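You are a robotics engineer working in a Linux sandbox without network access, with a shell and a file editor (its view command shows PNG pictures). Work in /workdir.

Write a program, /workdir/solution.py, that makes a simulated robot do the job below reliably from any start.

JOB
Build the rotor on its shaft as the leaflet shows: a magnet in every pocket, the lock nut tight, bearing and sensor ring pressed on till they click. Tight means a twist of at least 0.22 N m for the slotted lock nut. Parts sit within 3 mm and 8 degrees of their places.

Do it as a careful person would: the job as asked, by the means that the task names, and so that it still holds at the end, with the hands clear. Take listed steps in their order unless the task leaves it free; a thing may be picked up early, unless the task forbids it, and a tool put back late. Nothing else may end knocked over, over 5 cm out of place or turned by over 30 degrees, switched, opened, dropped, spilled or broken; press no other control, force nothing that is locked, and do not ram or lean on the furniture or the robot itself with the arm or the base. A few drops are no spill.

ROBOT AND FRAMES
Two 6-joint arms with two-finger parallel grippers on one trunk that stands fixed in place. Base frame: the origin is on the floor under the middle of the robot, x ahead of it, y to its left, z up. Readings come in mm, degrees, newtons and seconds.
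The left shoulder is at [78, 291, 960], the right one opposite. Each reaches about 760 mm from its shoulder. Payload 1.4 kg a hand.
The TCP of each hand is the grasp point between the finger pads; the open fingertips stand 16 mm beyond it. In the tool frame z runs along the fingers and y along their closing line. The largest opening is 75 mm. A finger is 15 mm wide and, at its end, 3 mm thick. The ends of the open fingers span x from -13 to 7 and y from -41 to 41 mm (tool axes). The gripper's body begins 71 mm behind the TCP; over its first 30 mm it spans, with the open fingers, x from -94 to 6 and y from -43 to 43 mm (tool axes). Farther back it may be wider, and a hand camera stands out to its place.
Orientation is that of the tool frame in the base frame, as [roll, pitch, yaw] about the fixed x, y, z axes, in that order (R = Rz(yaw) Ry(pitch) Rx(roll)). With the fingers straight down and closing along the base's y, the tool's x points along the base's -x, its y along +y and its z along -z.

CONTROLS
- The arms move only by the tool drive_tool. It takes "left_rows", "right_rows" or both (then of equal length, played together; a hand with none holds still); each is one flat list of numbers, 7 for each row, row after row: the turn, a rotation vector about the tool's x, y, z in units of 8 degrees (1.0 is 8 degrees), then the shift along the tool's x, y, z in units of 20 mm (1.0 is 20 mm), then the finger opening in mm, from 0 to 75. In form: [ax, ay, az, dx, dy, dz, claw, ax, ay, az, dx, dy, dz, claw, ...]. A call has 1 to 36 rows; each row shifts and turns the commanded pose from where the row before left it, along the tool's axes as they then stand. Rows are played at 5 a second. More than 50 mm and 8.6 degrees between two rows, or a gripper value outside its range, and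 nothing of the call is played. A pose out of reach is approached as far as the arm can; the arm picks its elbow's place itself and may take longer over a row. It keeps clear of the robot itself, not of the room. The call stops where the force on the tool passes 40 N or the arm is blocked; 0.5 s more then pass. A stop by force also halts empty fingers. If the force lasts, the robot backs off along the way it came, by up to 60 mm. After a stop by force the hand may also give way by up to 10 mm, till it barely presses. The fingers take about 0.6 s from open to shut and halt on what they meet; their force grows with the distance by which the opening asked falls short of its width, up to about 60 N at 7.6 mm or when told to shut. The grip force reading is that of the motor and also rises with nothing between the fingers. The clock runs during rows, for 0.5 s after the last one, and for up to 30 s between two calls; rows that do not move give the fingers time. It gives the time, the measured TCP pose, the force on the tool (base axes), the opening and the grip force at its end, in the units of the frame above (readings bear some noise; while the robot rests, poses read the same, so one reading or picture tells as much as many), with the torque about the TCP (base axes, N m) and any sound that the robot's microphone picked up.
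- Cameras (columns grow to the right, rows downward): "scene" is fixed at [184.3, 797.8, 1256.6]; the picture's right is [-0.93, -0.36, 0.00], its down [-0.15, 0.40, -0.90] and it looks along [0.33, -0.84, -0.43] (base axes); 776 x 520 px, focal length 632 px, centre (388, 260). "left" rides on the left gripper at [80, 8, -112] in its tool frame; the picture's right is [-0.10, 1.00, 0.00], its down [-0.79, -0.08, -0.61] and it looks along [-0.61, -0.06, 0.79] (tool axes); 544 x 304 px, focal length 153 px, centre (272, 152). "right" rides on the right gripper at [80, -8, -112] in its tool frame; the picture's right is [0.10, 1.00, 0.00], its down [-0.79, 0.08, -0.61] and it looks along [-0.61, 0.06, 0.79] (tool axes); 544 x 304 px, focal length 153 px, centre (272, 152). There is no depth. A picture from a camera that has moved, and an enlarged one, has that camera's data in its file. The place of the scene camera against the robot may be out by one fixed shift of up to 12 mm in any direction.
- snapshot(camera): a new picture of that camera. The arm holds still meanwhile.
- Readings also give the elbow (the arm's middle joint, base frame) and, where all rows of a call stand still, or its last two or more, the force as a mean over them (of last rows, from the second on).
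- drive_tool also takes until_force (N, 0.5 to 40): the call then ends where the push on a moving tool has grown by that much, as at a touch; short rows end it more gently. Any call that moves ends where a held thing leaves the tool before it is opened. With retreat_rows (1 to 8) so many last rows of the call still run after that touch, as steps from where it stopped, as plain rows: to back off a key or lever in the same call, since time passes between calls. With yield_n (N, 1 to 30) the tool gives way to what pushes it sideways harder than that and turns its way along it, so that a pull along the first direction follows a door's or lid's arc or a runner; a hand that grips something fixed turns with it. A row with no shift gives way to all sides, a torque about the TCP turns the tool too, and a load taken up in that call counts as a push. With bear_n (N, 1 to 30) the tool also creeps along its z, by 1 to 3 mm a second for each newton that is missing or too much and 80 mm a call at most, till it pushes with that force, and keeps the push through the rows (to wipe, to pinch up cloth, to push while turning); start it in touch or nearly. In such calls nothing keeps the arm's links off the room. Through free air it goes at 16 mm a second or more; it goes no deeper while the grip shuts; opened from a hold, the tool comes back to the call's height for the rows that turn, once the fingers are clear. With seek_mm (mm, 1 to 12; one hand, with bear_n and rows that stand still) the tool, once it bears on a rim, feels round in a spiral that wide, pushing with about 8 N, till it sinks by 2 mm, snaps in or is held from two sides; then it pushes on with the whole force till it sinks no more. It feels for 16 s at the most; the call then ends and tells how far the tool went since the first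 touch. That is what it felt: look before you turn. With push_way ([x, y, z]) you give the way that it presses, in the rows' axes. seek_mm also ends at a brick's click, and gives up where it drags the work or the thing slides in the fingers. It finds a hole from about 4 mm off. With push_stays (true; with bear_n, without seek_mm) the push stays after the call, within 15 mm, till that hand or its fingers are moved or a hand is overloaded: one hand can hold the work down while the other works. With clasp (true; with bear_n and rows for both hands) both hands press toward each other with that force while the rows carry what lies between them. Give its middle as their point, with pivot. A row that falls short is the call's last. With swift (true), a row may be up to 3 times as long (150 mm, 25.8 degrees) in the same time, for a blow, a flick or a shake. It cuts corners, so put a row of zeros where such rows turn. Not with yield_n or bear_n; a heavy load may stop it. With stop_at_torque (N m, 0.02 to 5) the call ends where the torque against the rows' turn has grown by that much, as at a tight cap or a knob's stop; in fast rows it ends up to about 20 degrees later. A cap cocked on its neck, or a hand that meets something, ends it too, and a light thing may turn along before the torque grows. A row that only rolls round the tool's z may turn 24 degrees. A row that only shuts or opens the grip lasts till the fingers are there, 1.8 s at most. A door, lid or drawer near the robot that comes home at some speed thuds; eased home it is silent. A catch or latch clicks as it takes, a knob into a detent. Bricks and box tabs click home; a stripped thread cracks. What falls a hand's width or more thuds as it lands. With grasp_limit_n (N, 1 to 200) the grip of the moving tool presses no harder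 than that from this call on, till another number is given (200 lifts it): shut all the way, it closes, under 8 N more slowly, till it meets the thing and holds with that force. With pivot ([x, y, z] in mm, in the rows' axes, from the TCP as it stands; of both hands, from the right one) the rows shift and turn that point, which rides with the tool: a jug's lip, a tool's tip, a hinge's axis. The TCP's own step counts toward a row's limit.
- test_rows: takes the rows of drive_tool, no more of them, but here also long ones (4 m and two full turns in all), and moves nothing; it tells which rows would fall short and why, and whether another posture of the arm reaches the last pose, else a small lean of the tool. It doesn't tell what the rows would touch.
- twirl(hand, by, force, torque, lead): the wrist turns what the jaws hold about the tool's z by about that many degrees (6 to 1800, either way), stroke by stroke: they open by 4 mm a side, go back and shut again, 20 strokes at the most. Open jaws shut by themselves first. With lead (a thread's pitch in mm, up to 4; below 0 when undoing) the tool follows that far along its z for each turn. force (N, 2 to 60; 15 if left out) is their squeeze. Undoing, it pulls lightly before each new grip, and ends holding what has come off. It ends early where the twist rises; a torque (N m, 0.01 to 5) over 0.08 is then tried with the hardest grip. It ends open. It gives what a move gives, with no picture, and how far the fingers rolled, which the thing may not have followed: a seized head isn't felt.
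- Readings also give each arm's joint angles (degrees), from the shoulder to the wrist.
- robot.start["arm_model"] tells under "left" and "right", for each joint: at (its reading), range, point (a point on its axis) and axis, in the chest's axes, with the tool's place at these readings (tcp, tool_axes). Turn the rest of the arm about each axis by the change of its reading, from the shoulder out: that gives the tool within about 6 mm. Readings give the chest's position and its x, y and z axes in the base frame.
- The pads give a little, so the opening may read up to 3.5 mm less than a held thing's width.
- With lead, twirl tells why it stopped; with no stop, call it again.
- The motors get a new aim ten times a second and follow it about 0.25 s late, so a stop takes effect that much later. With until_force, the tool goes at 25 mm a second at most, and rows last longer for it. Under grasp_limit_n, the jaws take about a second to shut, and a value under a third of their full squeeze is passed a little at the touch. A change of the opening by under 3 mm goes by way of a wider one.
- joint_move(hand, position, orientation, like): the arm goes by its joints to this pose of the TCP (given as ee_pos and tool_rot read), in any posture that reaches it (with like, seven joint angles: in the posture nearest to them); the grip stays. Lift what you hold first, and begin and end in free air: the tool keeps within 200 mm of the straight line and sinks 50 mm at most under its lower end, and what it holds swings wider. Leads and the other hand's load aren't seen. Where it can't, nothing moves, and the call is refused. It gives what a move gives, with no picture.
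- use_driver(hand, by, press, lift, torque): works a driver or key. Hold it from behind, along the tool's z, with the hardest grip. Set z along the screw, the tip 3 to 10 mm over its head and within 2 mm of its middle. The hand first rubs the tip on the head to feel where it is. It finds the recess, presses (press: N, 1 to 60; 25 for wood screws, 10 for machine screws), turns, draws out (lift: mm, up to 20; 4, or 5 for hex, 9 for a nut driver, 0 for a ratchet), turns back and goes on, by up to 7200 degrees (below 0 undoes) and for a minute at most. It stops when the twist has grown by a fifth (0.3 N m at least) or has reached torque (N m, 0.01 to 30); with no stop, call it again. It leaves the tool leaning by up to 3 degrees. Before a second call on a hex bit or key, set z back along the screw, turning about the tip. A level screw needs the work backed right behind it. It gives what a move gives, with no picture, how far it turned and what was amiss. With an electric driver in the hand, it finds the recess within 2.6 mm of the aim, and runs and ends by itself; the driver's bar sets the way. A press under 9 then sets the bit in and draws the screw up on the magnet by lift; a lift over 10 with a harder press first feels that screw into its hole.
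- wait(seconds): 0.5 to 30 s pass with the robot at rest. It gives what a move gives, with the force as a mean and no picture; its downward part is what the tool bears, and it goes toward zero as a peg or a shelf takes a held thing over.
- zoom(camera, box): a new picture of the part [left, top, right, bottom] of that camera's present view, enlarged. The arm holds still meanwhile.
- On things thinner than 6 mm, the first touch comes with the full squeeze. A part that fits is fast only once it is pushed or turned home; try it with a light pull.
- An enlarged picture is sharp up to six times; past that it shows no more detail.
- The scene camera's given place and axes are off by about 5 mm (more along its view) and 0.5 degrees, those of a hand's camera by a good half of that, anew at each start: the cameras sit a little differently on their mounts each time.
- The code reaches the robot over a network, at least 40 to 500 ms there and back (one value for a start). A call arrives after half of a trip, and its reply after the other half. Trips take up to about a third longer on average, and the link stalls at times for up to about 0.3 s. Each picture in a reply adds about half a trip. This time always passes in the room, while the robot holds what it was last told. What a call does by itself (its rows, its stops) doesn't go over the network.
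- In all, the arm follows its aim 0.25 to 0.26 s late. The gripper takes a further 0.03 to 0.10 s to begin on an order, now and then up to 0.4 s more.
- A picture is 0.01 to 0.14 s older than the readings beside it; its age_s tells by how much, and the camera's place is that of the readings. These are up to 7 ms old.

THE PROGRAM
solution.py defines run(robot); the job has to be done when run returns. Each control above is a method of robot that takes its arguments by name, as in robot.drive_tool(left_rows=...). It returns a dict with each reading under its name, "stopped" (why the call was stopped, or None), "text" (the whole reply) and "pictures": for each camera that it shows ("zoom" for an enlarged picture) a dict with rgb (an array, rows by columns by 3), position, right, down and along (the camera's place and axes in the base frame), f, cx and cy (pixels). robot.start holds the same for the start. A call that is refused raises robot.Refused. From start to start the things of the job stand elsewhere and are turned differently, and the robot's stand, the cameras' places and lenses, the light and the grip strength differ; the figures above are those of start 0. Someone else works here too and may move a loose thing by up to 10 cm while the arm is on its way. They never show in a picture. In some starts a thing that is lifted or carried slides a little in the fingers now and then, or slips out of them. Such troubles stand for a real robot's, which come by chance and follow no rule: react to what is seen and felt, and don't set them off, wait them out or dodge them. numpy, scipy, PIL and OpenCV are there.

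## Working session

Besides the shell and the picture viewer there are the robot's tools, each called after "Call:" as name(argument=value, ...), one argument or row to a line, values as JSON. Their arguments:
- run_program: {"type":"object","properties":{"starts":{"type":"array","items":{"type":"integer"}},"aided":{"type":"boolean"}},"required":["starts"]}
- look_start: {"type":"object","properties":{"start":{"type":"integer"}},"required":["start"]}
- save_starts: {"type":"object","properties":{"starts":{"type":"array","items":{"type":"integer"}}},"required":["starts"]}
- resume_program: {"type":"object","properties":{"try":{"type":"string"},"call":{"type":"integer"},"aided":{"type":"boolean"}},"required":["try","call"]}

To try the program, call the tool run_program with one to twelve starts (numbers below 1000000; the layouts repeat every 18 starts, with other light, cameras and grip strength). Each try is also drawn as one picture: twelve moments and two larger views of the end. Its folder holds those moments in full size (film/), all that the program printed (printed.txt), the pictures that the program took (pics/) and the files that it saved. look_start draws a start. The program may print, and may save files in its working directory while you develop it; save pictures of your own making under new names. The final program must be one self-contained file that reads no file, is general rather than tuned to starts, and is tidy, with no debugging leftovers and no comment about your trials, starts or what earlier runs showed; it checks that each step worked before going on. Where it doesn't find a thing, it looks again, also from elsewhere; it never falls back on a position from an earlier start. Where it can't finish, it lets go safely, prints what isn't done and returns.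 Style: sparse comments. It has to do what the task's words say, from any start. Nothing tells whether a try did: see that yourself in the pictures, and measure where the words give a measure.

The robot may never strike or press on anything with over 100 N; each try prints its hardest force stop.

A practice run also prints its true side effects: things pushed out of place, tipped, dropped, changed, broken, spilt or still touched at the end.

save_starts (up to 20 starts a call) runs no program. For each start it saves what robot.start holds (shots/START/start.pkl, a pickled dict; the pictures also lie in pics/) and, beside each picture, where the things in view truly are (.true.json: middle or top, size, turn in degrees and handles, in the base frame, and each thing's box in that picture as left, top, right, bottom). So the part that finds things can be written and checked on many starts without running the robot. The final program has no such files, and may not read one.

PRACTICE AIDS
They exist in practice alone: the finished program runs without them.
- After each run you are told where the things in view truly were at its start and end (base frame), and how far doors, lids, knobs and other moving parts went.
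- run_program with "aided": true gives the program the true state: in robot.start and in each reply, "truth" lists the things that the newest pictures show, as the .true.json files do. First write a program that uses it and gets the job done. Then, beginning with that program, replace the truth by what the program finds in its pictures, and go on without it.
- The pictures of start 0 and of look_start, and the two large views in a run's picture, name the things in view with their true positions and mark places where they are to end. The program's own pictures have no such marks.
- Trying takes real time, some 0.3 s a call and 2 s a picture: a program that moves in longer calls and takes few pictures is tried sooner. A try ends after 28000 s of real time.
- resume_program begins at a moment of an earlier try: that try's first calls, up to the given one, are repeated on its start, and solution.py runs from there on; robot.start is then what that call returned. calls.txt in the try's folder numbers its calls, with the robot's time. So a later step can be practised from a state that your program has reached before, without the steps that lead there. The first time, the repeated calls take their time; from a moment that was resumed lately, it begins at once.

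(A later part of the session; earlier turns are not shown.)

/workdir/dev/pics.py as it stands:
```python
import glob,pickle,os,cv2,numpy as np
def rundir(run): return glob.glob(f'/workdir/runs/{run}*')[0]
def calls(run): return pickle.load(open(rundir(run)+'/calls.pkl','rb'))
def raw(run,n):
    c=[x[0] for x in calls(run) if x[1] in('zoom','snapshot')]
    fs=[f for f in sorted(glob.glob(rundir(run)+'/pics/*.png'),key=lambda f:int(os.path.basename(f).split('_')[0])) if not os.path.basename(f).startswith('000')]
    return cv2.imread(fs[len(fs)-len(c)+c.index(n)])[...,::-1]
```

```bash
cd /workdir; cat src/g_pick.py src/h_build.py
```

```text
# ---------------------------------------------------------------- picking up and setting down

# height, setback and aside place the fingertips' corner, from the middle of the part's foot
Grip = collections.namedtuple("Grip", "width opening height setback squeeze weight aside", defaults=[0.0])
Way = collections.namedtuple("Way", "cost arm lean grip heading")
Plan = collections.namedtuple("Plan", "cost pick put stage")

GRIPS = {"disc": Grip(58.0, 75, 1.8, 2.0, 40, 1.5), "stack": Grip(58.0, 75, 14.0, 2.0, 60, 3.6),
         "nut": Grip(30.0, 44, 3.2, 3.0, 60, 0.4), "bearing": Grip(32.0, 46, 2.5, 3.0, 60, 0.4),
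         "ring": Grip(34.0, 48, 2.5, 3.0, 60, 0.1), "magnet": Grip(16.6, 27, 14.5, 1.2, 60, 0.1)}
FACE_GRIP = Grip(4.6, 16, 14.5, 4.0, 60, 0.1)
GRIP_ANGLES = {"disc": (10, 360), "stack": (10, 360), "magnet": (90, 180)}  # step and period
LEANS = range(5, 56, 5)
HOVER = 50.0
RELAY_COST = 14.0
AWKWARD = 8.0
BORES = {"disc": 9.1, "stack": 9.1, "nut": 8.2, "bearing": 6.0, "ring": 4.5}
FINGER_CORNER = np.array([FINGER_EDGE, 0, FINGER_TIP])
SHUT_TIPS = np.vstack([np.linspace(a, b, 30) for s in (-1, 1) for a, b in itertools.combinations(FINGERS[s][0].corners, 2)])


def hand_on(grip, lean):
    """The tool's pose on an upright part whose x is along the hand's heading."""
    R = leaning(0, lean)
    return frame([-grip.setback, grip.aside, grip.height] - R @ FINGER_CORNER, R)


def facing(pose, way):
    return upright(*pose[:3, 3], way.heading)


def hand_at(pose, way):
    return facing(pose, way) @ hand_on(way.grip, way.lean)


def hooked(R, bore):
    """How deep the shut fingertips can sink into a bore, and the tool's pose then, from the bore's mouth."""
    P = SHUT_TIPS @ R.T
    for depth in (5, 4, 3, 2, 1):
        level = P[:, 2].min() + depth
        sunk = P[P[:, 2] < level, :2]
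        middle = (sunk.min(0) + sunk.max(0)) / 2
        if norm(sunk - middle, axis=1).max() < 0.85 * bore:
            break
    return depth, frame(-np.r_[middle, level], R)


def cheapest(ways):
    return min((way.cost for way in ways.values()), default=math.inf)


def squared(grip):
    """A magnet's pose in the hand once the pads have pressed its sides square to them."""
    k = np.argmax(abs(grip[1, :3]))
    R = rot(np.degrees(np.cross(grip[:3, k], [0, np.sign(grip[1, k]), 0]))) @ grip[:3, :3]
    return frame(apply(grip, MAGNET_MIDDLE) * [1, 0, 1], R) @ frame(-MAGNET_MIDDLE)


def charged(ways, extra):
    return {key: way._replace(cost=way.cost + extra(way)) for key, way in ways.items()}


def repeats(way, tried):
    """A charge for ways that resemble those that came to nothing."""
    return sum(4.0 for t in tried if t.arm is way.arm and abs(t.lean - way.lean) < 8 and abs(wrap(t.heading - way.heading)) < 20)


def paired(ways_out, ways_in, weight=2.0):
    """The cheapest pair of ways that hold the part alike, or None."""
    plans = [Plan(ways_out[k].cost + weight * ways_in[k].cost, ways_out[k], ways_in[k], None)
             for k in ways_out if k in ways_in]
    return min(plans, key=lambda p: p.cost, default=None)


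class Picker(Bench):

    def strain(self, arm, M, heading, rise):
        """How awkward this tool pose is, up to rise mm above it; infinite if out of reach."""
        aside = wrap(heading - bearing_from(arm.side, M[:3, 3]))
        qs = [None] if abs(aside) > 115 else [arm.solve(raised(M, dz)) for dz in (0, rise)]
        spare = min(map(margin, qs))
        if spare < 3 or room_to_stand(M) < 3:
            return math.inf
        return (aside / 55) ** 2 + max(0.0, 10 - spare) ** 2 / 15 + (max(0.0, 52 - min(q[2] for q in qs)) / 7) ** 2

    def crowding(self, M, width, cloud, least):
        room = min(self.clearance(raised(M, dz), width, cloud) for dz in (0, 12, 30))
        return math.inf if room < least else max(0.0, least + 7 - room) ** 2 / 12

    def ways(self, kind, pose, cloud, rise=HOVER, stance=None, known=None):
        """The best way to hold a part at this pose, for each arm, lean and angle between hand and part.

        stance(facing, grip) gives the part's pose, the fingers' opening and the least room, if not the usual ones.
        """
        step, period = GRIP_ANGLES.get(kind, (10, 10))
        best, known = {}, {} if known is None else known
        for angle, lean in itertools.product(range(0, 360, step), LEANS):
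            grip = FACE_GRIP if kind == "magnet" and angle % 180 else GRIPS[kind]
            heading = yaw_of(pose) + angle
            name = grip, round(heading) % 360, lean
            if name not in known:
                at = upright(*pose[:3, 3], heading)
                at, width, least = stance(at, grip) if stance else (at, grip.opening, 1.0)
                M = at @ hand_on(grip, lean)
                costs = np.array([self.strain(arm, M, heading, rise) for arm in self.arms.values()])
                if costs.min() < math.inf:
                    crowding = self.crowding(M, width, cloud, least)
                    if crowding == math.inf and not stance:
                        grip = grip._replace(opening=grip.width + 6)
                        crowding = 6 + self.crowding(M, grip.opening, cloud, 0.5)
                    costs += crowding + (max(0, lean - 30) / 14) ** 2
                known[name] = grip, costs
            grip, costs = known[name]
            for arm, cost in zip(self.arms.values(), costs):
                key = arm, lean, angle % period
                if cost < (best[key].cost if key in best else math.inf):
                    best[key] = Way(cost, arm, lean, grip, heading)
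        return best

    def ways_out(self, part):
        return charged(self.ways(part.kind, part.pose, self.obstacles(part)), lambda way: repeats(way, part.tried))

    def free_spots(self, part):
        """Clear places well inside the table's edge, some within reach of both arms."""
        strays = cv2.erode((self.strays("scene") < 0).astype(np.uint8), np.ones((3, 3), np.uint8)) > 0
        spots = lattice(range(300, 600, 15), range(-450, 451, 15))
        spots = spots[self.off_table(spots) < -60]
        room = cKDTree(np.vstack([self.obstacles(part)[:, :2], GRID[strays & (self.off_table(GRID) < -15)]])).query(spots)[0]
        wanted = 35 + GRIPS[part.kind].opening / 2
        anchors = [(400, y) for y in (0, 110, -110, 280, -280)]
        return [spots[np.argmin(norm(spots - a, axis=1) + 20 * (wanted - room).clip(0))] for a in anchors]

    def plan(self, part, ways_in):
        """How to hold the part for its goal: at once, or after setting it down elsewhere."""
        ways_out = self.ways_out(part)
        best = paired(ways_out, ways_in)
        if best and best.cost < RELAY_COST + 2 * cheapest(ways_in):
            return best
        cloud = self.obstacles(part)
        for spot in self.free_spots(part):
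            known = {}
            for yaw in range(0, GRIP_ANGLES.get(part.kind, (10, 10))[1], 10):
                stage = upright(*spot, TABLE, yaw)
                ways = self.ways(part.kind, stage, cloud, known=known)
                first, second = paired(ways_out, ways, 1), paired(ways, ways_in)
                cost = first.cost + second.cost + RELAY_COST if first and second else math.inf
                if cost < (best.cost if best else math.inf):
                    best = Plan(cost, first.pick, first.put, stage)
        if best is None:
            raise Trouble(f"a {part.kind} lies where no hand can take it")
        return best

    def sight_tray(self, view, tray, span):
        """A groove in the tray's sides looks like its rim; inside the true rim the top is evenly light."""
        sigma, blockers = [span, span, 3, 0.7, 0.7, span / 2], self.blockers(tray)

        def merit(fit):
            P = apply(fit.pose, TRAY_BORDER)
            uv = view.project(P)
            light = view.sample(view.rgb, uv).mean(1)[view.inside(uv) & ~view.blocked(P, view.blockers + blockers)]
            return fit.score + (np.mean(light > 0.88 * np.median(light)) if len(light) else 0)

        first = locate(view, SLOTTED_TRAY, tray.pose, sigma, span, turns(12, 4) if span > 8 else None, blockers)
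        fit = max((refine([view], SLOTTED_TRAY, first.pose @ frame(d), tray.pose, sigma, blockers, (7, 5, 3, 2, 2))
                   for d in lattice((-5, 0, 5), (-5, 0, 5), [0])), key=merit)
        return fit.pose if fit.score > 0.65 and fit.count > 50 else None

    def move_tray(self, tray, pose):
        tray.pose = pose
        for magnet in self.parts:
            if magnet.tray is tray:
                magnet.pose = pose @ magnet.slot

    def sight(self, arm, part, span=14.0):
        """Measures a resting part from this hand; a magnet on a tray is measured by its tray."""
        if part.tray:
            pose = self.sight_tray(self.look(arm.side, padded(part.tray.outer_points(), span)), part.tray, span)
            if pose is not None:
                self.move_tray(part.tray, pose)
            return pose is not None
        view = self.look(arm.side, padded(part.outer_points(), span + 4), 5)
        variants = turns(part.shape.symmetry, 6) if span > 8 and part.kind != "magnet" else None
        sigma = spread(part.pose, span, 0.7 if part.kind == "magnet" else 1.5, 0.5, 4)
        fit = locate(view, part.shape, part.pose, sigma, span, variants, self.blockers(part), 6)
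        if fit.score < LEAST_SCORE.get(part.kind, 0.62) - (0.2 if part.askew and part.kind in BORES else 0.07) or fit.count < 40:
            return False
        part.pose = fit.pose if part.askew else levelled(fit.pose, fit.pose[2, 3])
        return True

    def confirm(self, arm, part, span=14.0):
        if not self.sight(arm, part, span):
            (part.tray or part).lose()
            raise Trouble(f"a {part.kind} is not where it was")

    def hooks(self, part, cloud):
        """The best ways to sink shut fingertips into a part's bore, as cost, arm, heading and the tool's pose."""
        mouth, options = apply(part.pose, UP * part.shape.height), []
        for aside, lean, roll in itertools.product(range(-60, 61, 15), range(20, 61, 5), range(-60, 61, 30)):
            depth, M = hooked(leaning(0, lean) @ rot_z(roll), BORES[part.kind])
            for arm in self.arms.values():
                heading = bearing_from(arm.side, mouth) + aside
                hook = upright(*mouth, heading) @ M
                cost = self.strain(arm, hook, heading, HOVER)
                if cost < math.inf:
                    cost += self.crowding(hook, 0, cloud, 1) + (5 - depth) ** 2 + abs(roll) / 30 + lean / 30
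                    options.append((cost, arm, heading, hook))
        return sorted(options, key=lambda o: o[0])[:12]

    def plan_drag(self, part):
        """The best short drag along the table: the cost of taking the part after it, the arm, its pose and the shift."""
        cloud = self.obstacles(part)
        hooks, tree = self.hooks(part, cloud), cKDTree(cloud[:, :2])
        options = [(math.inf, math.inf, None, None, None)]
        for reach, angle in itertools.product((25, 50), range(0, 360, 30)):
            shifts = np.outer(np.linspace(0, reach, 5), rot_z(angle)[:, 0])
            room = tree.query(part.spot + shifts[:, :2])[0] - part.shape.radius
            if room[1:].min() < min(room[0], 3) or self.off_table(part.spot + shifts[-1, :2]) > -45:
                continue
            cost, arm, hook = min(((cost + sum(self.strain(arm, frame(d) @ hook, heading, 35) +
                                               self.crowding(frame(d) @ hook, 0, cloud, 1) for d in shifts[2::2]), arm, hook)
                                   for cost, arm, heading, hook in hooks), key=lambda o: o[0], default=(math.inf, None, None))
            if cost < math.inf:
                after = max(cheapest(self.ways(part.kind, frame(d) @ part.pose, cloud)) for d in shifts[3:])
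                options.append((after + cost / 3 + reach / 50, after, arm, hook, shifts[-1]))
        return min(options, key=lambda o: o[0])[1:]

    def drag_clear(self, part):
        """Draws a part that is hard to take to a better place, with the shut fingertips in its bore."""
        if part.kind not in BORES or part.pose[2, 3] > TABLE + 6 or cheapest(self.ways_out(part)) < AWKWARD:
            return
        cost, arm, hook, shift = self.plan_drag(part)
        note("DRAG", part.kind, cost, arm and (arm.side, shift, arm.solve(hook)))
        if cost >= cheapest(self.ways_out(part)) - 3:
            return
        planned = part.pose[:3, 3]
        self.travel(arm, arm.solve(raised(hook, HOVER)), 0)
        self.confirm(arm, part)
        if norm((part.pose[:3, 3] - planned)[:2]) < 12:
            arm.move(raised(frame(part.pose[:3, 3] - planned) @ hook, 14))
            self.confirm(arm, part, 6)
            hook = frame(part.pose[:3, 3] - planned) @ hook
            self.steer(arm, raised(hook, 8), FINGER_CORNER, 1.0)
            arm.move(raised(hook, -1), 4)
            arm.move(frame(shift - UP) @ hook, 6)
            part.pose = frame(shift) @ part.pose
            arm.rise(35)
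            self.confirm(arm, part)

    def approach(self, part, way):
        """Brings the open hand over the part and measures it; gives the way as it now lies, or None if it has moved."""
        arm, planned = way.arm, part.pose
        self.travel(arm, arm.solve(raised(hand_at(planned, way), HOVER)), way.grip.opening)
        part.tried.append(way)
        self.confirm(arm, part)
        part.tried.pop()
        turn = yaw_of(part.pose @ inv(planned)) if part.kind in GRIP_ANGLES and not part.askew else 0
        if abs(turn) < 6 and norm((part.pose - planned)[:2, 3]) < 10:
            return way._replace(heading=way.heading + turn)

    def fetch(self, part, ways_in):
        """Gets a part into a hand so that it suits one of the ways to put it in; gives that way."""
        for _ in range(6):
            self.drag_clear(part)
            plan = self.plan(part, ways_in)
            note("PLAN", part.kind, plan.cost, plan.pick.arm.side, plan.pick[2], plan.pick.grip.width, plan.pick.heading,
                 plan.put.heading, plan.stage is not None and plan.stage[:2, 3])
            way = self.approach(part, plan.pick)
            if way:
                self.grab(part, way)
                if plan.stage is None:
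                    return plan.put
                self.set_down(way.arm, facing(plan.stage, plan.put))
        raise Trouble(f"a {part.kind} could not be picked up")

    def steer(self, arm, goal, point, within):
        """Brings the tool to the goal, judged at a point in the tool's axes, mostly with the wrist alone."""
        for _ in range(4):
            miss = apply(goal, point) - apply(arm.pose, point)
            turn = rotvec(goal[:3, :3] @ arm.pose[:3, :3].T)
            if norm(miss[:2]) < within and abs(miss[2]) < max(within, 0.8) and norm(turn) < 2:
                return
            if norm(miss[:2]) > 4 or abs(miss[2]) > 4 or norm(turn) > 2:
                arm.move(goal, 8)
            else:
                arm.trim(point, miss, turn[2])

    def headroom(self, p):
        """How far a thing at this place has to rise to be clear of its support and of the shaft."""
        near = self.fixture and norm(p[:2] - self.fixture.spot) < 45
        return max(35.0, TABLE + SHAFT_TOP + 14 - p[2] if near else 0.0)

    def grab(self, part, way):
        """From above the part, closes the fingers on it and lifts it."""
        arm, grip = way.arm, way.grip
        above = part.outer_points()[:, 2].max() - part.pose[2, 3] - grip.height + 5
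        part.tried.append(way)
        arm.move(raised(hand_at(part.pose, way), above))
        if not part.tray and (part.kind != "bearing" or way.lean <= 35):
            (self.sight if part.kind == "magnet" else self.confirm)(arm, part, 6)
        goal = hand_at(part.pose, way)
        if grip.opening < grip.width + 10:
            self.steer(arm, raised(goal, above), FINGER_CORNER, 0.8)
        arm.move(raised(goal, 1.5), 8)
        self.steer(arm, goal, FINGER_CORNER, 1.2)
        if (arm.pose - goal)[2, 3] > 4:
            arm.rise(30)
            part.lose()
            raise Trouble(f"the fingers are held up over a {part.kind}")
        arm.fingers(0, grip.squeeze)
        note("width", arm.width)
        if not max(0.8, grip.width - (3 if part.kind == "magnet" else 5)) < arm.width < grip.width + 1.5:
            part.lose()
            raise Trouble(f"the fingers missed a {part.kind}")
        if part.tray and way.lean <= 35:
            self.sight(arm, part, 5)
        arm.held, arm.grip, arm.weight = part, inv(arm.pose) @ part.pose, grip.weight
        part.tray, part.tried, part.finds = None, [], []
        if part.kind == "magnet":
            arm.grip = squared(arm.grip)
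        else:
            arm.grip[1, 3] = 0
        arm.rise(self.headroom(part.foot))
        self.check_hold(arm, span=6)

    def check_hold(self, arm, view=None, span=2.5):
        """Measures how the held part sits in the fingers."""
        part = arm.held
        part.pose = arm.pose @ arm.grip
        view = view or self.look(arm.side, padded(part.outer_points(), 10), 5)
        if part.kind == "magnet":
            return part.askew or self.check_slide(arm, view)
        across = 0.1 if part.kind == "bearing" else 1.0  # its gleaming rims tell little of its distance
        sigma = [across, across, span, 1.5, 1.5, 0.1 if part.kind == "disc" else 1.5] if not part.askew else [2, 2, span, 6, 6, 2]
        fit = locate(view, part.shape, part.pose, sigma, span, None, self.blockers(part))
        if fit.score < 0.5:
            return False
        part.pose, arm.grip = fit.pose, inv(arm.pose) @ fit.pose
        return True

    def check_slide(self, arm, view):
        """A magnet's mirror faces tell little more than how far it has slid along its length."""
        magnet = arm.held
        slides = [frame((0, 0, dz)) for dz in (0, -2, -4, -6, -8, 2)]
        fit = locate(view, magnet.shape, magnet.pose, [0.3, 0.3, 1.5, 0.3, 0.3, 0.3], 1, slides, self.blockers(magnet), 6)
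        slide = (inv(magnet.pose) @ fit.pose)[2, 3]
        if fit.score > 0.5 and abs(slide) > 1.5:
            arm.grip = arm.grip @ frame((0, 0, slide))
        return fit.score > 0.5

    def set_down(self, arm, place, base=None):
        """Rests the held part at this place, whose x is the hand's heading: on its foot, or on another base."""
        def foot():
            return headed(arm.grip if base is None else arm.grip @ base)

        self.travel(arm, arm.solve(raised(place, 30) @ inv(foot())))
        self.check_hold(arm, span=6)
        arm.move(raised(place, 3) @ inv(foot()), 8)
        for _ in range(3):
            height = (arm.pose @ foot())[2, 3] - TABLE
            if height > -0.3:
                arm.lower(foot()[:3, 3], height + 1.5)
        rest = levelled(arm.pose @ foot()) @ inv(foot()) @ arm.grip
        self.let_go(arm, arm.width + 14).pose = rest
        arm.rise(35)

    def let_go(self, arm, opening):
        part = arm.unload()
        arm.send([arm.rest()] * 5, [0.0] * 2 + [min(float(opening), 75.0)] * 3)
        return part


# ---------------------------------------------------------------- discs and stacks

COLLAR = 51.0
KEY_TOP = 113.0
LEDGES = [SHAFT_TOP, 142.0, 131.0, 116.0, KEY_TOP]
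SLACK = {"disc": 3.0, "stack": 3.0, "nut": 2.5, "bearing": 1.3, "ring": 0.7}


class Builder(Picker):

    def built(self):
        return [p for p in self.parts if p.built]

    def top_stack(self):
        return max(self.all("stack", True), key=lambda p: p.pose[2, 3])

    def top(self):
        """Height above the table at which the next part will sit."""
        return COLLAR + sum(p.shape.height for p in self.built() if p.kind in ("disc", "stack"))

    def drop(self, way):
        """How far above its seat a part must be let go for the hand to clear the shaft's end."""
        room = 72 / math.cos(math.radians(way.lean)) + way.grip.height - 3
        return max(0.0, SHAFT_TOP - self.top() - room)

    def ways_onto_shaft(self, kind):
        seat = self.fixture.pose @ frame((0, 0, self.top()))
        ways = self.ways(kind, seat, self.obstacles(*self.built()), SHAFT_TOP + 16 - self.top())
        return charged(ways, lambda way: (min(0, way.lean - 25) / 20) ** 2 + (self.drop(way) / 17) ** 2)

    def see_shaft(self, arm, part=None):
        """The fixture's pose as this hand sees it now; a held part is measured in the same picture."""
        shape, top = FIXTURE, self.top()
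        points = circle(48, 14, step=20)[:, :3]
        capped = top > KEY_TOP and not (part and part.kind == "disc")
        if capped:
            body = Cylinder(29, COLLAR, top)
            shape = Shape([FIXTURE.fixed, circle(29, top, step=2), circle(29, top - 8, step=2)],
                          FIXTURE.solids + [body], FIXTURE.round_solids + [body])
            points = np.vstack([circle(29, top - 14, step=15)[:, :3], [0, 0, SHAFT_TOP]])
        points = apply(self.fixture.pose, points)
        if arm.held:
            arm.held.pose = arm.pose @ arm.grip
        if arm.held or part:
            points = np.vstack([points, (arm.held or part).outer_points()])
        view = self.look(arm.side, padded(points, 5))
        if arm.held:
            self.check_hold(arm, view, 6)
        covered = [p for p in self.built() if capped and p.kind in ("disc", "stack", "magnet")]
        fit = locate(view, shape, self.fixture.pose, [3, 3, 2, 0.3, 0.3, 0.5], 6, None, self.blockers(self.fixture, *covered))
        return (fit.pose if fit.score > 0.5 else self.fixture.pose), view

    def measure(self, arm, part):
        """How high a part that was let go sits on the shaft, and the fixture's pose as seen with it."""
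        F, view = self.see_shaft(arm, part)
        prior, sigma = F @ inv(self.fixture.pose) @ part.pose, [0.5, 0.5, 4, 0.4, 0.4, 5]
        fit = locate(view, part.shape, prior, sigma, 4, turns(90, 6) if part.kind == "nut" else None, self.blockers(part), 6)
        if fit.score < 0.45:
            return None, F
        part.pose = self.fixture.pose @ inv(F) @ fit.pose
        return (inv(F) @ fit.pose)[2, 3], F

    def thread_on(self, arm, until):
        """Works the held part down over the shaft's steps, to below this height; gives the fixture's pose for it."""
        kind, foot = arm.held.kind, arm.grip[:3, 3]
        turn = upright(0, 0, 0, 0 if kind in GRIP_ANGLES else yaw_of(inv(self.fixture.pose) @ arm.pose @ arm.grip))
        twists, pushes = itertools.cycle([-5, 5, -10, 10]), itertools.cycle([2.5, 4.5, 7.0])
        for k in range(24):
            F = self.see_shaft(arm)[0] @ turn
            at = inv(F) @ arm.held.pose
            height, off = at[2, 3], at[:3, 3] * [1, 1, 0]
            note("at", untwist(at))
            if height < until:
                return F @ upright(0, 0, 0, yaw_of(at))
            if height > SHAFT_TOP - 1 and k > 8:
                break
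            resting = min(abs(height - z) for z in LEDGES) < 1.0
            if height > SHAFT_TOP + 1 and k < 4 and (norm(off) > SLACK[kind] or tilt_of(at) > 2):
                self.steer(arm, F @ frame((0, 0, SHAFT_TOP + 4)) @ inv(arm.grip), foot, SLACK[kind] / 2)
            elif resting and height < KEY_TOP + 1:
                arm.move(F @ upright(0, 0, KEY_TOP - 7, next(twists)) @ inv(arm.grip), 2)
            elif resting:
                push = F[:3, :3] @ (-off * (1 + next(pushes) / max(norm(off), 0.3)) - 6 * UP)
                arm.follow([arm.joints + arm.step_for(foot, push)], 1.5, learn=False)
            elif kind == "ring":
                arm.lower(foot, height - until + 3)
            else:
                below = max(until - 4, next(z for z in (137, 123, 106) if z < height - 3))
                arm.move(F @ frame((0, 0, below)) @ inv(arm.grip), 5, learn=False)
        raise Trouble(f"a {kind} does not go down the shaft")

    def add_keyed(self, kind):
        ways_in = self.ways_onto_shaft(kind)
        plans = {p: paired(self.ways_out(p), ways_in) for p in self.all(kind)}
        part = min(plans, key=lambda p: plans[p].cost if plans[p] else math.inf)
        way = self.fetch(part, ways_in)
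        arm, seat = way.arm, self.top()
        self.travel(arm, arm.solve(self.fixture.pose @ frame((0, 0, SHAFT_TOP + 16)) @ inv(arm.grip)))
        F = self.thread_on(arm, max(KEY_TOP - 4, seat + 1))
        arm.move(F @ frame((0, 0, seat + self.drop(way))) @ inv(arm.grip), 8, learn=False)
        self.let_go(arm, 75)
        part.pose, part.built = self.fixture.pose @ frame((0, 0, seat)), True
        arm.rise(25)
        height, _ = self.measure(arm, part)
        note("SEAT", seat, height)
        if height is None or height > seat + 1.8:
            part.built = False
            part.lose()
            raise Trouble(f"a {kind} is not seen on its seat")
        part.pose = self.fixture.pose @ frame((0, 0, seat))
```

```bash
cd /workdir; cat src/i_magnets.py src/j_nut.py src/l_run.py; cat dev/full.py; cat dev/final.py
```

```text
# ---------------------------------------------------------------- magnets

TIPPED = rot_y(8)  # a magnet enters with its leading edge lowest
# where that edge lands, along and across the hand's heading, and how far it is dragged; 0 is the pocket's far wall
ENTRIES = [(-3.4, 0, -1), (-3.4, 0, 2), (-5.8, 0, -1), (-3.8, 0.5, 1), (-3.8, -0.5, 1), (-1, 0, 5), (-8, 0, -1),
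           (-3.4, 1.0, 1), (-3.4, -1.0, 1)]
POCKET_TOP = Shape([outline(rectangle(-2.5, 2.5, -8.5, 8.5), 0, 0, 0.9, 1.0)], [])


def leading_edge(grip):
    return np.array([(MAGNET_SIZE[:2].sum() - grip.width) / 2, 0.0, 0.0])


def tipped_at(mouth, grip, x, y=0.0):
    return mouth @ frame(leading_edge(grip) + [x, y, 0], TIPPED) @ frame(-leading_edge(grip))


def mouth_of(stack_pose, k):
    return stack_pose @ upright(0, 0, SHAPES["stack"].height, POCKET_ANGLES[k]) @ frame((POCKET_RADIUS, 0, 0))


class MagnetFitter(Builder):

    def ways_into_pocket(self, mouth):
        def stance(at, grip):
            return tipped_at(raised(at, -6), grip, -0.5), grip.width + (4 if grip is FACE_GRIP else 0), -0.6

        ways = self.ways("magnet", mouth, self.obstacles(), 30, stance)
        return charged(ways, lambda way: (min(0, way.lean - 25) / 20) ** 2 + repeats(way, self.top_stack().tried))

    def next_magnet(self, stack, pockets):
        """The magnet and pocket to do next, such that the later ones are left with suitable magnets too."""
        mouths = [mouth_of(stack.pose, k) for k in pockets]
        if self.all("stack"):
            mouths += [raised(mouth_of(stack.pose, k), stack.shape.height) for k in range(6)]
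        magnets = self.all("magnet")
        ways_out, ways_in = [self.ways_out(m) for m in magnets], [self.ways_into_pocket(m) for m in mouths]
        plans = [[paired(out, into) for out in ways_out] for into in ways_in]
        costs = np.array([[plan.cost if plan else 60 for plan in row] for row in plans])
        pairs = [(i, j) for i, j in zip(*linear_sum_assignment(costs)) if i < len(pockets)]
        i, j = min(pairs, key=lambda p: costs[p] + (20 if plans[p[0]][p[1]] and self.parked(plans[p[0]][p[1]].pick.arm) else 0))
        return magnets[j], pockets[i], ways_in[i]

    def add_magnet(self):
        stack = self.top_stack()
        magnet, k, ways_in = self.next_magnet(stack, stack.empty)
        way = self.fetch(magnet, ways_in)
        self.insert(way, facing(mouth_of(stack.pose, k), way))
        magnet.pose = raised(mouth_of(stack.pose, k), -MAGNET_SIZE[2])
        if not self.filled(way.arm, stack, k):
            magnet.lose()
            raise Trouble("a magnet missed its pocket")
        self.note_filled(magnet, stack, k)

    def note_filled(self, magnet, stack, k):
        magnet.pose, magnet.built = raised(mouth_of(stack.pose, k), -MAGNET_SIZE[2]), True
        stack.empty.remove(k)

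    def filled(self, arm, stack, k):
        """Whether a magnet's light top lies flush in this pocket."""
        inside = np.array([(x, y, 0) for x in (-1, 0, 1) for y in range(-6, 7, 2)])
        for q in [None] + list(self.lookouts(arm))[::-1]:
            if q is not None:
                self.travel(arm, q)
            eye = self.lens[arm.side]
            eye.camera, blockers = arm.pose @ arm.mount, [(FIXTURE, self.fixture.pose), (HandShape(arm.width), arm.pose)]
            if eye.blocked(apply(mouth_of(stack.pose, k), inside), blockers, 1.5).mean() > 0.3:
                continue
            view = self.look(arm.side, padded(stack.outer_points(), 8))
            fit = locate(view, stack.shape, stack.pose, [5, 5, 5, 0.5, 0.5, 2], 6, None, blockers)
            if fit.score < 0.5:
                continue
            mouth = mouth_of(fit.pose, k)
            light, face = (np.median(view.sample(view.rgb, view.project(P[~view.blocked(P, blockers)])))
                           for P in (apply(mouth, inside), apply(fit.pose, circle(26.8, 26)[:, :3])))
            top = refine([view], POCKET_TOP, mouth, mouth, [0.4, 0.4, 0.4, 0.3, 0.3, 1.5], blockers, (3, 2, 2))
            note("filled", light / face, top.score)
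            return light > 0.6 * face and top.score > 0.5
        raise Trouble("a pocket cannot be seen")

    def see_pocket(self, arm, mouth):
        """The pocket's mouth as this hand sees it now."""
        stack, magnet = self.top_stack(), arm.held
        magnet.pose = arm.pose @ arm.grip
        view = self.look(arm.side, padded(np.vstack([magnet.outer_points(), stack.outer_points()]), 3))
        fit = locate(view, stack.shape, stack.pose, [5, 5, 5, 0.5, 0.5, 2], 6, None, self.blockers(stack))
        if fit.score < 0.45:
            raise Trouble("the stack is not seen under the magnet")
        return fit.pose @ inv(stack.pose) @ mouth

    def insert(self, way, mouth):
        arm, tried = way.arm, self.top_stack().tried
        tried.append(way)
        self.travel(arm, arm.solve(raised(tipped_at(mouth, way.grip, -3), 22) @ inv(arm.facing)))
        self.check_hold(arm)
        seen = self.see_pocket(arm, mouth)
        for *aim, end in ENTRIES:
            seen = self.enter(way, mouth, seen, aim, end)
            depth = -apply(inv(seen) @ arm.pose @ arm.facing, leading_edge(way.grip))[2]
            note(" seen", untwist(inv(seen) @ arm.pose @ arm.facing))
            if depth > 3:
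                break
            arm.follow([arm.joints + arm.step_for(arm.grip[:3, 3], UP * (4 + depth))], 4)
        else:
            raise Trouble("a magnet does not go into its pocket")
        tried.pop()
        self.let_go(arm, way.grip.width + 6)
        arm.rise(28)

    def enter(self, way, mouth, seen, aim, end):
        """Lands the held magnet's leading edge in the pocket and drags it in; gives the mouth as last seen."""
        arm = way.arm
        edge = apply(arm.facing, leading_edge(way.grip))

        def at():
            return apply(inv(seen) @ arm.pose, edge) - leading_edge(way.grip)

        def above(height):
            return frame(-arm.drift(edge)[0] * height) @ tipped_at(seen, way.grip, *aim) @ inv(arm.facing)

        arm.move(above(7), 8)
        seen = self.see_pocket(arm, mouth)
        note(" hover", at())
        for _ in range(5):
            height = at()[2]
            miss = apply(above(np.clip(height, 2.5, 8)), edge) - apply(arm.pose, edge)
            turn = -yaw_of(inv(seen) @ arm.pose @ arm.facing)
            if (abs(miss @ seen[:3, :2]) < [1.5, 0.5]).all() and abs(turn) < 1.5 and height > 0.7:
                break
            arm.trim(edge, miss, turn)
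            note(" trim", at())
        for _ in range(3):
            if at()[2] > 0.3:
                arm.lower(edge, at()[2] + 2.5)
        note(" touch", at())
        for reach in (end + 1.5, end + 4.5, end + 8):
            x, y, z = at()
            steps = [arm.step_for(edge, seen[:3, :3] @ [reach - x, -y, depth - z]) for depth in (min(z, 0) - 3, -11)]
            arm.follow(arm.joints + steps, 2, abs(steps[-1]) > 0.01, learn=False)
            note(" drag", at())
            if at()[2] < -4.5 or at()[0] > end:
                break
        return self.see_pocket(arm, mouth)


# ---------------------------------------------------------------- lock nut, bearing and sensor ring

THREAD_START = 124.5
TURNING_GRIP = GRIPS["nut"]._replace(height=4.5)
TIGHT = 0.55  # N m as read from the motors, well clear of their friction
SEATS = {"bearing": 132.0, "ring": 143.3}


class Finisher(MagnetFitter):
    tight, turns = False, 0.0

    def sweep(self, arm, lean, rise=12):
        """The widest range of headings through which this hand can turn the nut clockwise."""
        cloud, runs = self.obstacles(*self.built()), [[]]
        out = bearing_from(arm.side, self.fixture.spot)
        for heading in out + np.arange(90, -91, -5):
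            M = upright(*self.fixture.spot, TABLE + self.top(), heading) @ hand_on(TURNING_GRIP, lean)
            qs = [arm.solve(raised(M, dz)) for dz in (0, rise)]
            if min(map(margin, qs)) > 4 and min(q[2] for q in qs) > 47 and self.clearance(M, 44, cloud) > 3:
                runs[-1].append(heading)
            else:
                runs.append([])
        run = max(runs, key=len)
        return (run[0], run[-1]) if run else (out, out)

    def ways_onto_end(self, kind, height):
        seat = self.fixture.pose @ frame((0, 0, height))
        ways = self.ways(kind, seat, self.obstacles(*self.built()), SHAFT_TOP + 16 - height)
        return {key: way for key, way in ways.items() if way.lean <= 40}

    def bring_over_shaft(self, way):
        arm = way.arm
        self.travel(arm, arm.solve(raised(facing(self.fixture.pose, way), SHAFT_TOP + 12) @ inv(arm.facing)))

    def swing(self, way, F, height, first, last):
        """Takes the fingers round the shaft's axis from one heading to another."""
        arm = way.arm
        path = [arm.solve(upright(*F[:2, 3], F[2, 3] + height, heading) @ hand_on(TURNING_GRIP, way.lean))
                for heading in np.linspace(first, last, int(abs(first - last) / 5) + 2)]
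        arm.follow([q for q in path if q is not None], learn=False, ease=0.2)

    def turning_way(self):
        ways = [Way(0, arm, lean, TURNING_GRIP, 0) for arm in self.arms.values() for lean in range(15, 41, 5)]
        return max(ways, key=lambda way: -np.diff(self.sweep(way.arm, way.lean))[0] - 1.5 * abs(way.lean - 25))

    def start_nut(self):
        """Sets the nut on its thread and gives it a first turn."""
        nut = self.all("nut")[0]
        ways = self.ways_onto_end("nut", THREAD_START)
        sweeps = {key: self.sweep(way.arm, way.lean, 45) for key, way in ways.items()}
        ways = {key: way._replace(cost=way.cost + ((way.lean - 25) / 15) ** 2) for key, way in ways.items()
                if sweeps[key][0] - sweeps[key][1] >= 40}
        way = self.fetch(nut, ways)
        first, last = self.sweep(way.arm, way.lean, 45)
        first = min(first, (first + last) / 2 + 30)
        self.bring_over_shaft(way._replace(heading=first))
        F = self.thread_on(way.arm, THREAD_START + 1.5)
        self.swing(way, F, THREAD_START - 4.5, first, last)
        self.let_go(way.arm, TURNING_GRIP.opening)
        nut.pose, nut.built, self.turns = self.fixture.pose @ frame((0, 0, THREAD_START)), True, 0.0
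        way.arm.rise(40)

    def stroke(self, way, F, height, steps):
        """Turns the gripped nut from heading to heading; tells where it ended and whether the nut is tight."""
        arm, twists = way.arm, []
        for a, b in itertools.pairwise(steps):
            with contextlib.suppress(Stopped):
                self.swing(way, F, height - 0.5, a, b)
            twists.append(arm.torque)
            note("torque", arm.torque, arm.width)
            if arm.width < 24:
                break
            if twists[-1] > TIGHT or (len(twists) > 2 and min(twists[-3:]) > 0.7 * TIGHT):
                arm.ease()
                return b, True
        return b, False

    def tighten_nut(self):
        """Runs the nut down with a light grip, and then turns it in short steps till the twist is high."""
        nut, way = self.all("nut", True)[0], self.turning_way()
        arm, (first, last) = way.arm, self.sweep(way.arm, way.lean)
        note("TURN", arm.side, way.lean, first, last)
        end = (first + last) / 2
        start = upright(*nut.pose[:3, 3], end) @ hand_on(TURNING_GRIP, way.lean)
        self.travel(arm, arm.solve(raised(start, 40)), TURNING_GRIP.opening)
        height, F = self.measure(arm, nut)
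        arm.move(F @ inv(self.fixture.pose) @ start)
        for _ in range(int(3000 / (first - last)) + 3):
            self.swing(way, F, height or THREAD_START, end, first)
            height, F = self.measure(arm, nut)
            note("NUT", height)
            if height is None:
                raise Trouble("the nut is not seen on its thread")
            if height < THREAD_START - self.turns - 3.5:
                nut.take_as_upside_down()
                raise Trouble("the nut does not catch on its thread")
            self.turns += (first - last) / 360
            near = height - self.top() < (first - last) / 360 + 0.5
            arm.fingers(0, 60 if near else 14)
            steps = np.linspace(first, last, math.ceil((first - last) / 20) + 1 if near else 2)
            end, tight = self.stroke(way, F, height, steps)
            arm.fingers(TURNING_GRIP.opening)
            if tight:
                height, _ = self.measure(arm, nut)
                note("NUT", height)
                arm.rise(45)
                self.tight = height is not None and height < self.top() + 1.2
                if self.tight:
                    return
                break
        raise Trouble("the nut does not come tight")

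    def press_on(self, kind):
        part, seat = self.all(kind)[0], SEATS[kind]
        ways = charged(self.ways_onto_end(kind, seat), lambda way: ((way.lean - 15) / 10) ** 2)
        way = self.fetch(part, ways)
        arm = way.arm
        self.bring_over_shaft(way)
        arm.clicked = False
        self.thread_on(arm, seat + 6)
        for force in (13, 18, 25, 32):
            arm.press(arm.grip[:3, 3], force)
            note("PRESSED", force, arm.clicked)
            if arm.clicked:
                break
        self.let_go(arm, way.grip.opening)
        height, _ = self.measure(arm, part)
        note("SEAT", height)
        arm.rise(35)
        if not arm.clicked and (height is None or height > seat + 0.8):
            part.lose()
            raise Trouble(f"the {kind} does not click home")
        part.pose, part.built = self.fixture.pose @ frame((0, 0, seat)), True


# ---------------------------------------------------------------- the job

class Job(Tidier):

    def steps_left(self):
        """What remains to be done, in the leaflet's order, as name and action."""
        discs, stacks = len(self.all("disc", True)), self.all("stack", True)
        empty = [len(stack.empty) for stack in sorted(stacks, key=lambda p: p.pose[2, 3])] + [6, 6]
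        steps = [("lower disc", discs < 1, lambda: self.add_keyed("disc")),
                 ("lower stack", len(stacks) < 1, lambda: self.add_keyed("stack")),
                 (f"{empty[0]} lower magnets", empty[0], self.add_magnet),
                 ("upper stack", len(stacks) < 2, lambda: self.add_keyed("stack")),
                 (f"{empty[1]} upper magnets", empty[1], self.add_magnet),
                 ("upper disc", discs < 2, lambda: self.add_keyed("disc")),
                 ("lock nut", not self.all("nut", True), self.start_nut),
                 ("tightening the nut", not self.tight, self.tighten_nut),
                 ("bearing", not self.all("bearing", True), lambda: self.press_on("bearing")),
                 ("sensor ring", not self.all("ring", True), lambda: self.press_on("ring"))]
        return [(name, action) for name, left, action in steps if left]

    def build(self):
        troubles = 0
        while self.steps_left():
            try:
                if troubles:
                    self.tidy()
                if len(self.built()) == 1:
                    self.clear_early()
                for name, action in self.steps_left()[:1]:
                    note("STEP", name)
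                    action()
                troubles = 0
            except Exception as trouble:
                note("TROUBLE", trouble)
                troubles += 1
                if troubles > 9 or isinstance(trouble, Hopeless):
                    raise

    def withdraw(self):
        try:
            self.free_hands()
            if self.fixture:
                arm = min(self.arms.values(), key=self.parked)
                self.travel(arm, next(self.lookouts(arm), self.park_joints(arm)))
        except Exception as trouble:
            print("While withdrawing:", trouble)


def run(robot):
    job = Job(robot)
    try:
        job.survey()
        job.build()
    except Exception as trouble:
        print("Stopped:", trouble)
    job.withdraw()
    left = [name for name, _ in job.steps_left()]
    print("Not done: " + ", ".join(left) if left else "The rotor is built.")
import sys;sys.path.insert(0,'/workdir/dev')
from wrap import *
from rotor import *
import rotor as R,random
LIMIT=3600;P_LIFT=0.0;P_CARRY=0.0;KINDS=None
class Enough(BaseException): pass
def inject():
    rnd=random.Random(int(abs(S.robot.start['left_ee_pos'][1])*10))
    def drop(arm):
        log('INJECT',arm.held.kind,(arm.pose@arm.grip)[:3,3])
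        arm.robot.drive_tool(**{arm.side+'_rows':[0,0,0,0,0,0,min(75,arm.width+5)]*2})
        arm.send([arm.aim]*5)
    rise=Arm.rise;route=Bench.follow_route
    def on(arm): return arm.held and (KINDS is None or arm.held.kind in KINDS) and not getattr(S,'tidying',0)
    def r2(arm,by):
        rise(arm,by)
        if on(arm) and rnd.random()<P_LIFT: drop(arm)
    def f2(b,arm,goal,opening=None):
        if on(arm) and rnd.random()<P_CARRY:
            t=rnd.uniform(.2,1);q=arm.joints*(1-t)+goal*t
            while arm.pose_at(q)[2,3]<915 and t<.99 and norm(arm.pose_at(q)[:2,3]-b.fixture.spot)<150: q[1]-=1
            route(b,arm,q);drop(arm)
        route(b,arm,goal,opening)
    tidy=Tidier.tidy
    def t2(b):
        S.tidying=1
        try: tidy(b)
        finally: S.tidying=0
    if not hasattr(Arm,'injected'): Arm.rise=r2;Bench.follow_route=f2;Tidier.tidy=t2;Arm.injected=1
def body(robot):
    job=Job(robot);S.bench=job
    if P_LIFT+P_CARRY: inject()
    def nt(*a):
        if a[0] in('STEP','TROUBLE'):
            log(*a,'| real %.0f sim %.0f'%(time.time()-S.t0,max([c[3].get('time_s',-1) for c in S.calls[-9:]])))
            checkpoint(job)
            if a[0]=='TROUBLE':
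                S.troubles.append(f'{S.n}:{a[1]}')
                if not isinstance(a[1],(Trouble,Hopeless)): log('CRASH',traceback.format_exc());print('CRASH',repr(a[1])[:80])
            if time.time()-S.t0>LIMIT: raise Enough()
        else: log(*a)
    R.note=nt;S.troubles=[]
    try:
        job.survey();job.build()
    except (Trouble,Hopeless,robot.Refused) as t: print('Stopped:',t);log('STOPPED',t)
    except Enough: print('time');R.note=log
    job.withdraw()
    print([n for n,_ in job.steps_left()][:2],len(S.troubles),'troubles')
def run(robot): main(robot,body)
"""rotor.py without the note() hook -> solution.py"""
import ast,re
src=open('/workdir/rotor.py').read();lines=src.split('\n');kill=set()
for n in ast.walk(ast.parse(src)):
    if isinstance(n,ast.Expr) and isinstance(n.value,ast.Call) and getattr(n.value.func,'id','')=='note': kill|=set(range(n.lineno,n.end_lineno+1))
    if isinstance(n,ast.FunctionDef) and n.name=='note': kill|=set(range(n.lineno,n.end_lineno+3))
out='\n'.join(l for i,l in enumerate(lines,1) if i not in kill).rstrip()+'\n'
ast.parse(out);assert not re.search(r'\bnote\(',out)
open('/workdir/solution.py','w').write(out);print(len(out.split('\n')),'lines')
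```

```bash
cd /workdir; ls runs/053_start168 | head -20; cat dev/tr.sh; cat dev/cs.py; cat dev/replay.py; grep -n "TROUBLE" runs/053_start168/log*.txt 2>/dev/null | head
```

```text
calls.pkl
calls.txt
ck
film
film.png
log.txt
pics
printed.txt
solution.py
trail.pkl
for d in /workdir/runs/$1*; do echo == ${d##*/}; grep -E "TROUBLE|FOUND|CRASH|DRAG|EARLY|STOPPED|TEXT" $d/log.txt | sed 's/array//g; s/np.float64//g; s/\(\.[0-9][0-9]\)[0-9]*/\1/g; s/; the commanded.*//' | cut -c1-120; done
import sys;sys.path.insert(0,'/workdir/dev')
import pics,numpy as np
c={x[0]:x for x in pics.calls(sys.argv[1])};s=sys.argv[2]
for n in range(int(sys.argv[3]),int(sys.argv[4])+1):
    e=c[n][3];k=c[n][2]
    if s+'_ee_pos' in e: print(n,c[n][1][:5],len(k.get(s+'_rows',[]))//7,*[np.round(e[s+x],1).tolist() for x in('_ee_pos','_joint angles','_contact_force','_gripper_width')],(e.get('stopped') or '')[:60])
"""replay.py RUN ck last: reruns the job from a checkpoint against the recorded replies, with fits drawn into /workdir/v/rp"""
import sys;sys.path.insert(0,'/workdir/dev')
from wrap import *
import rotor as R,pics,shutil
from rotor import *
class Done(BaseException): pass
class Tape:
    Refused=type('Refused',(Exception,),{})
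    def __init__(s,run,last):
        s.run,s.last=run,last;s.calls={c[0]:c for c in pickle.load(open(glob.glob(f'/workdir/runs/{run}*/calls.pkl')[0],'rb'))};s.start=None
    def __getattr__(s,name):
        if name.startswith('_'): raise AttributeError(name)
        def call(**k):
            if S.n>s.last: raise Done()
            if S.n not in s.calls: raise s.Refused()
            c=s.calls[S.n]
            if c[1]!=name: print('diverged at',S.n,name,c[1]);raise Done()
            r=dict(c[3])
            if r.get('pictures'): r['pictures']={a:dict(p,rgb=pics.raw(s.run,S.n)) for a,p in r['pictures'].items()}
            return r
        return call
def replay(run,ck,last,body):
    shutil.rmtree('/workdir/v/rp',ignore_errors=True);os.makedirs('/workdir/v/rp');os.chdir('/workdir/v/rp')
    S.log=open('log.txt','w');S.robot=Proxy(Tape(run,last));S.calls=[]
    if not getattr(R,'dev_hooked',0): hook();R.dev_hooked=1
    b=restore(run,ck)
    for p in b.parts: p.__dict__.setdefault('sided',p.kind=='stack')
    try: body(b)
    except Done: pass
    except Trouble as t: log('TROUBLE',t)
    S.log.close();return b
def show(*ns,cols=3):
    import base;base.sheet([cv2.resize(cv2.imread(f'/workdir/v/rp/fit/{n}.jpg')[...,::-1],(544,304),interpolation=cv2.INTER_AREA) for n in ns],cols,'a')
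220:[594] TROUBLE the left arm was stopped | real 1087 sim 1155
```

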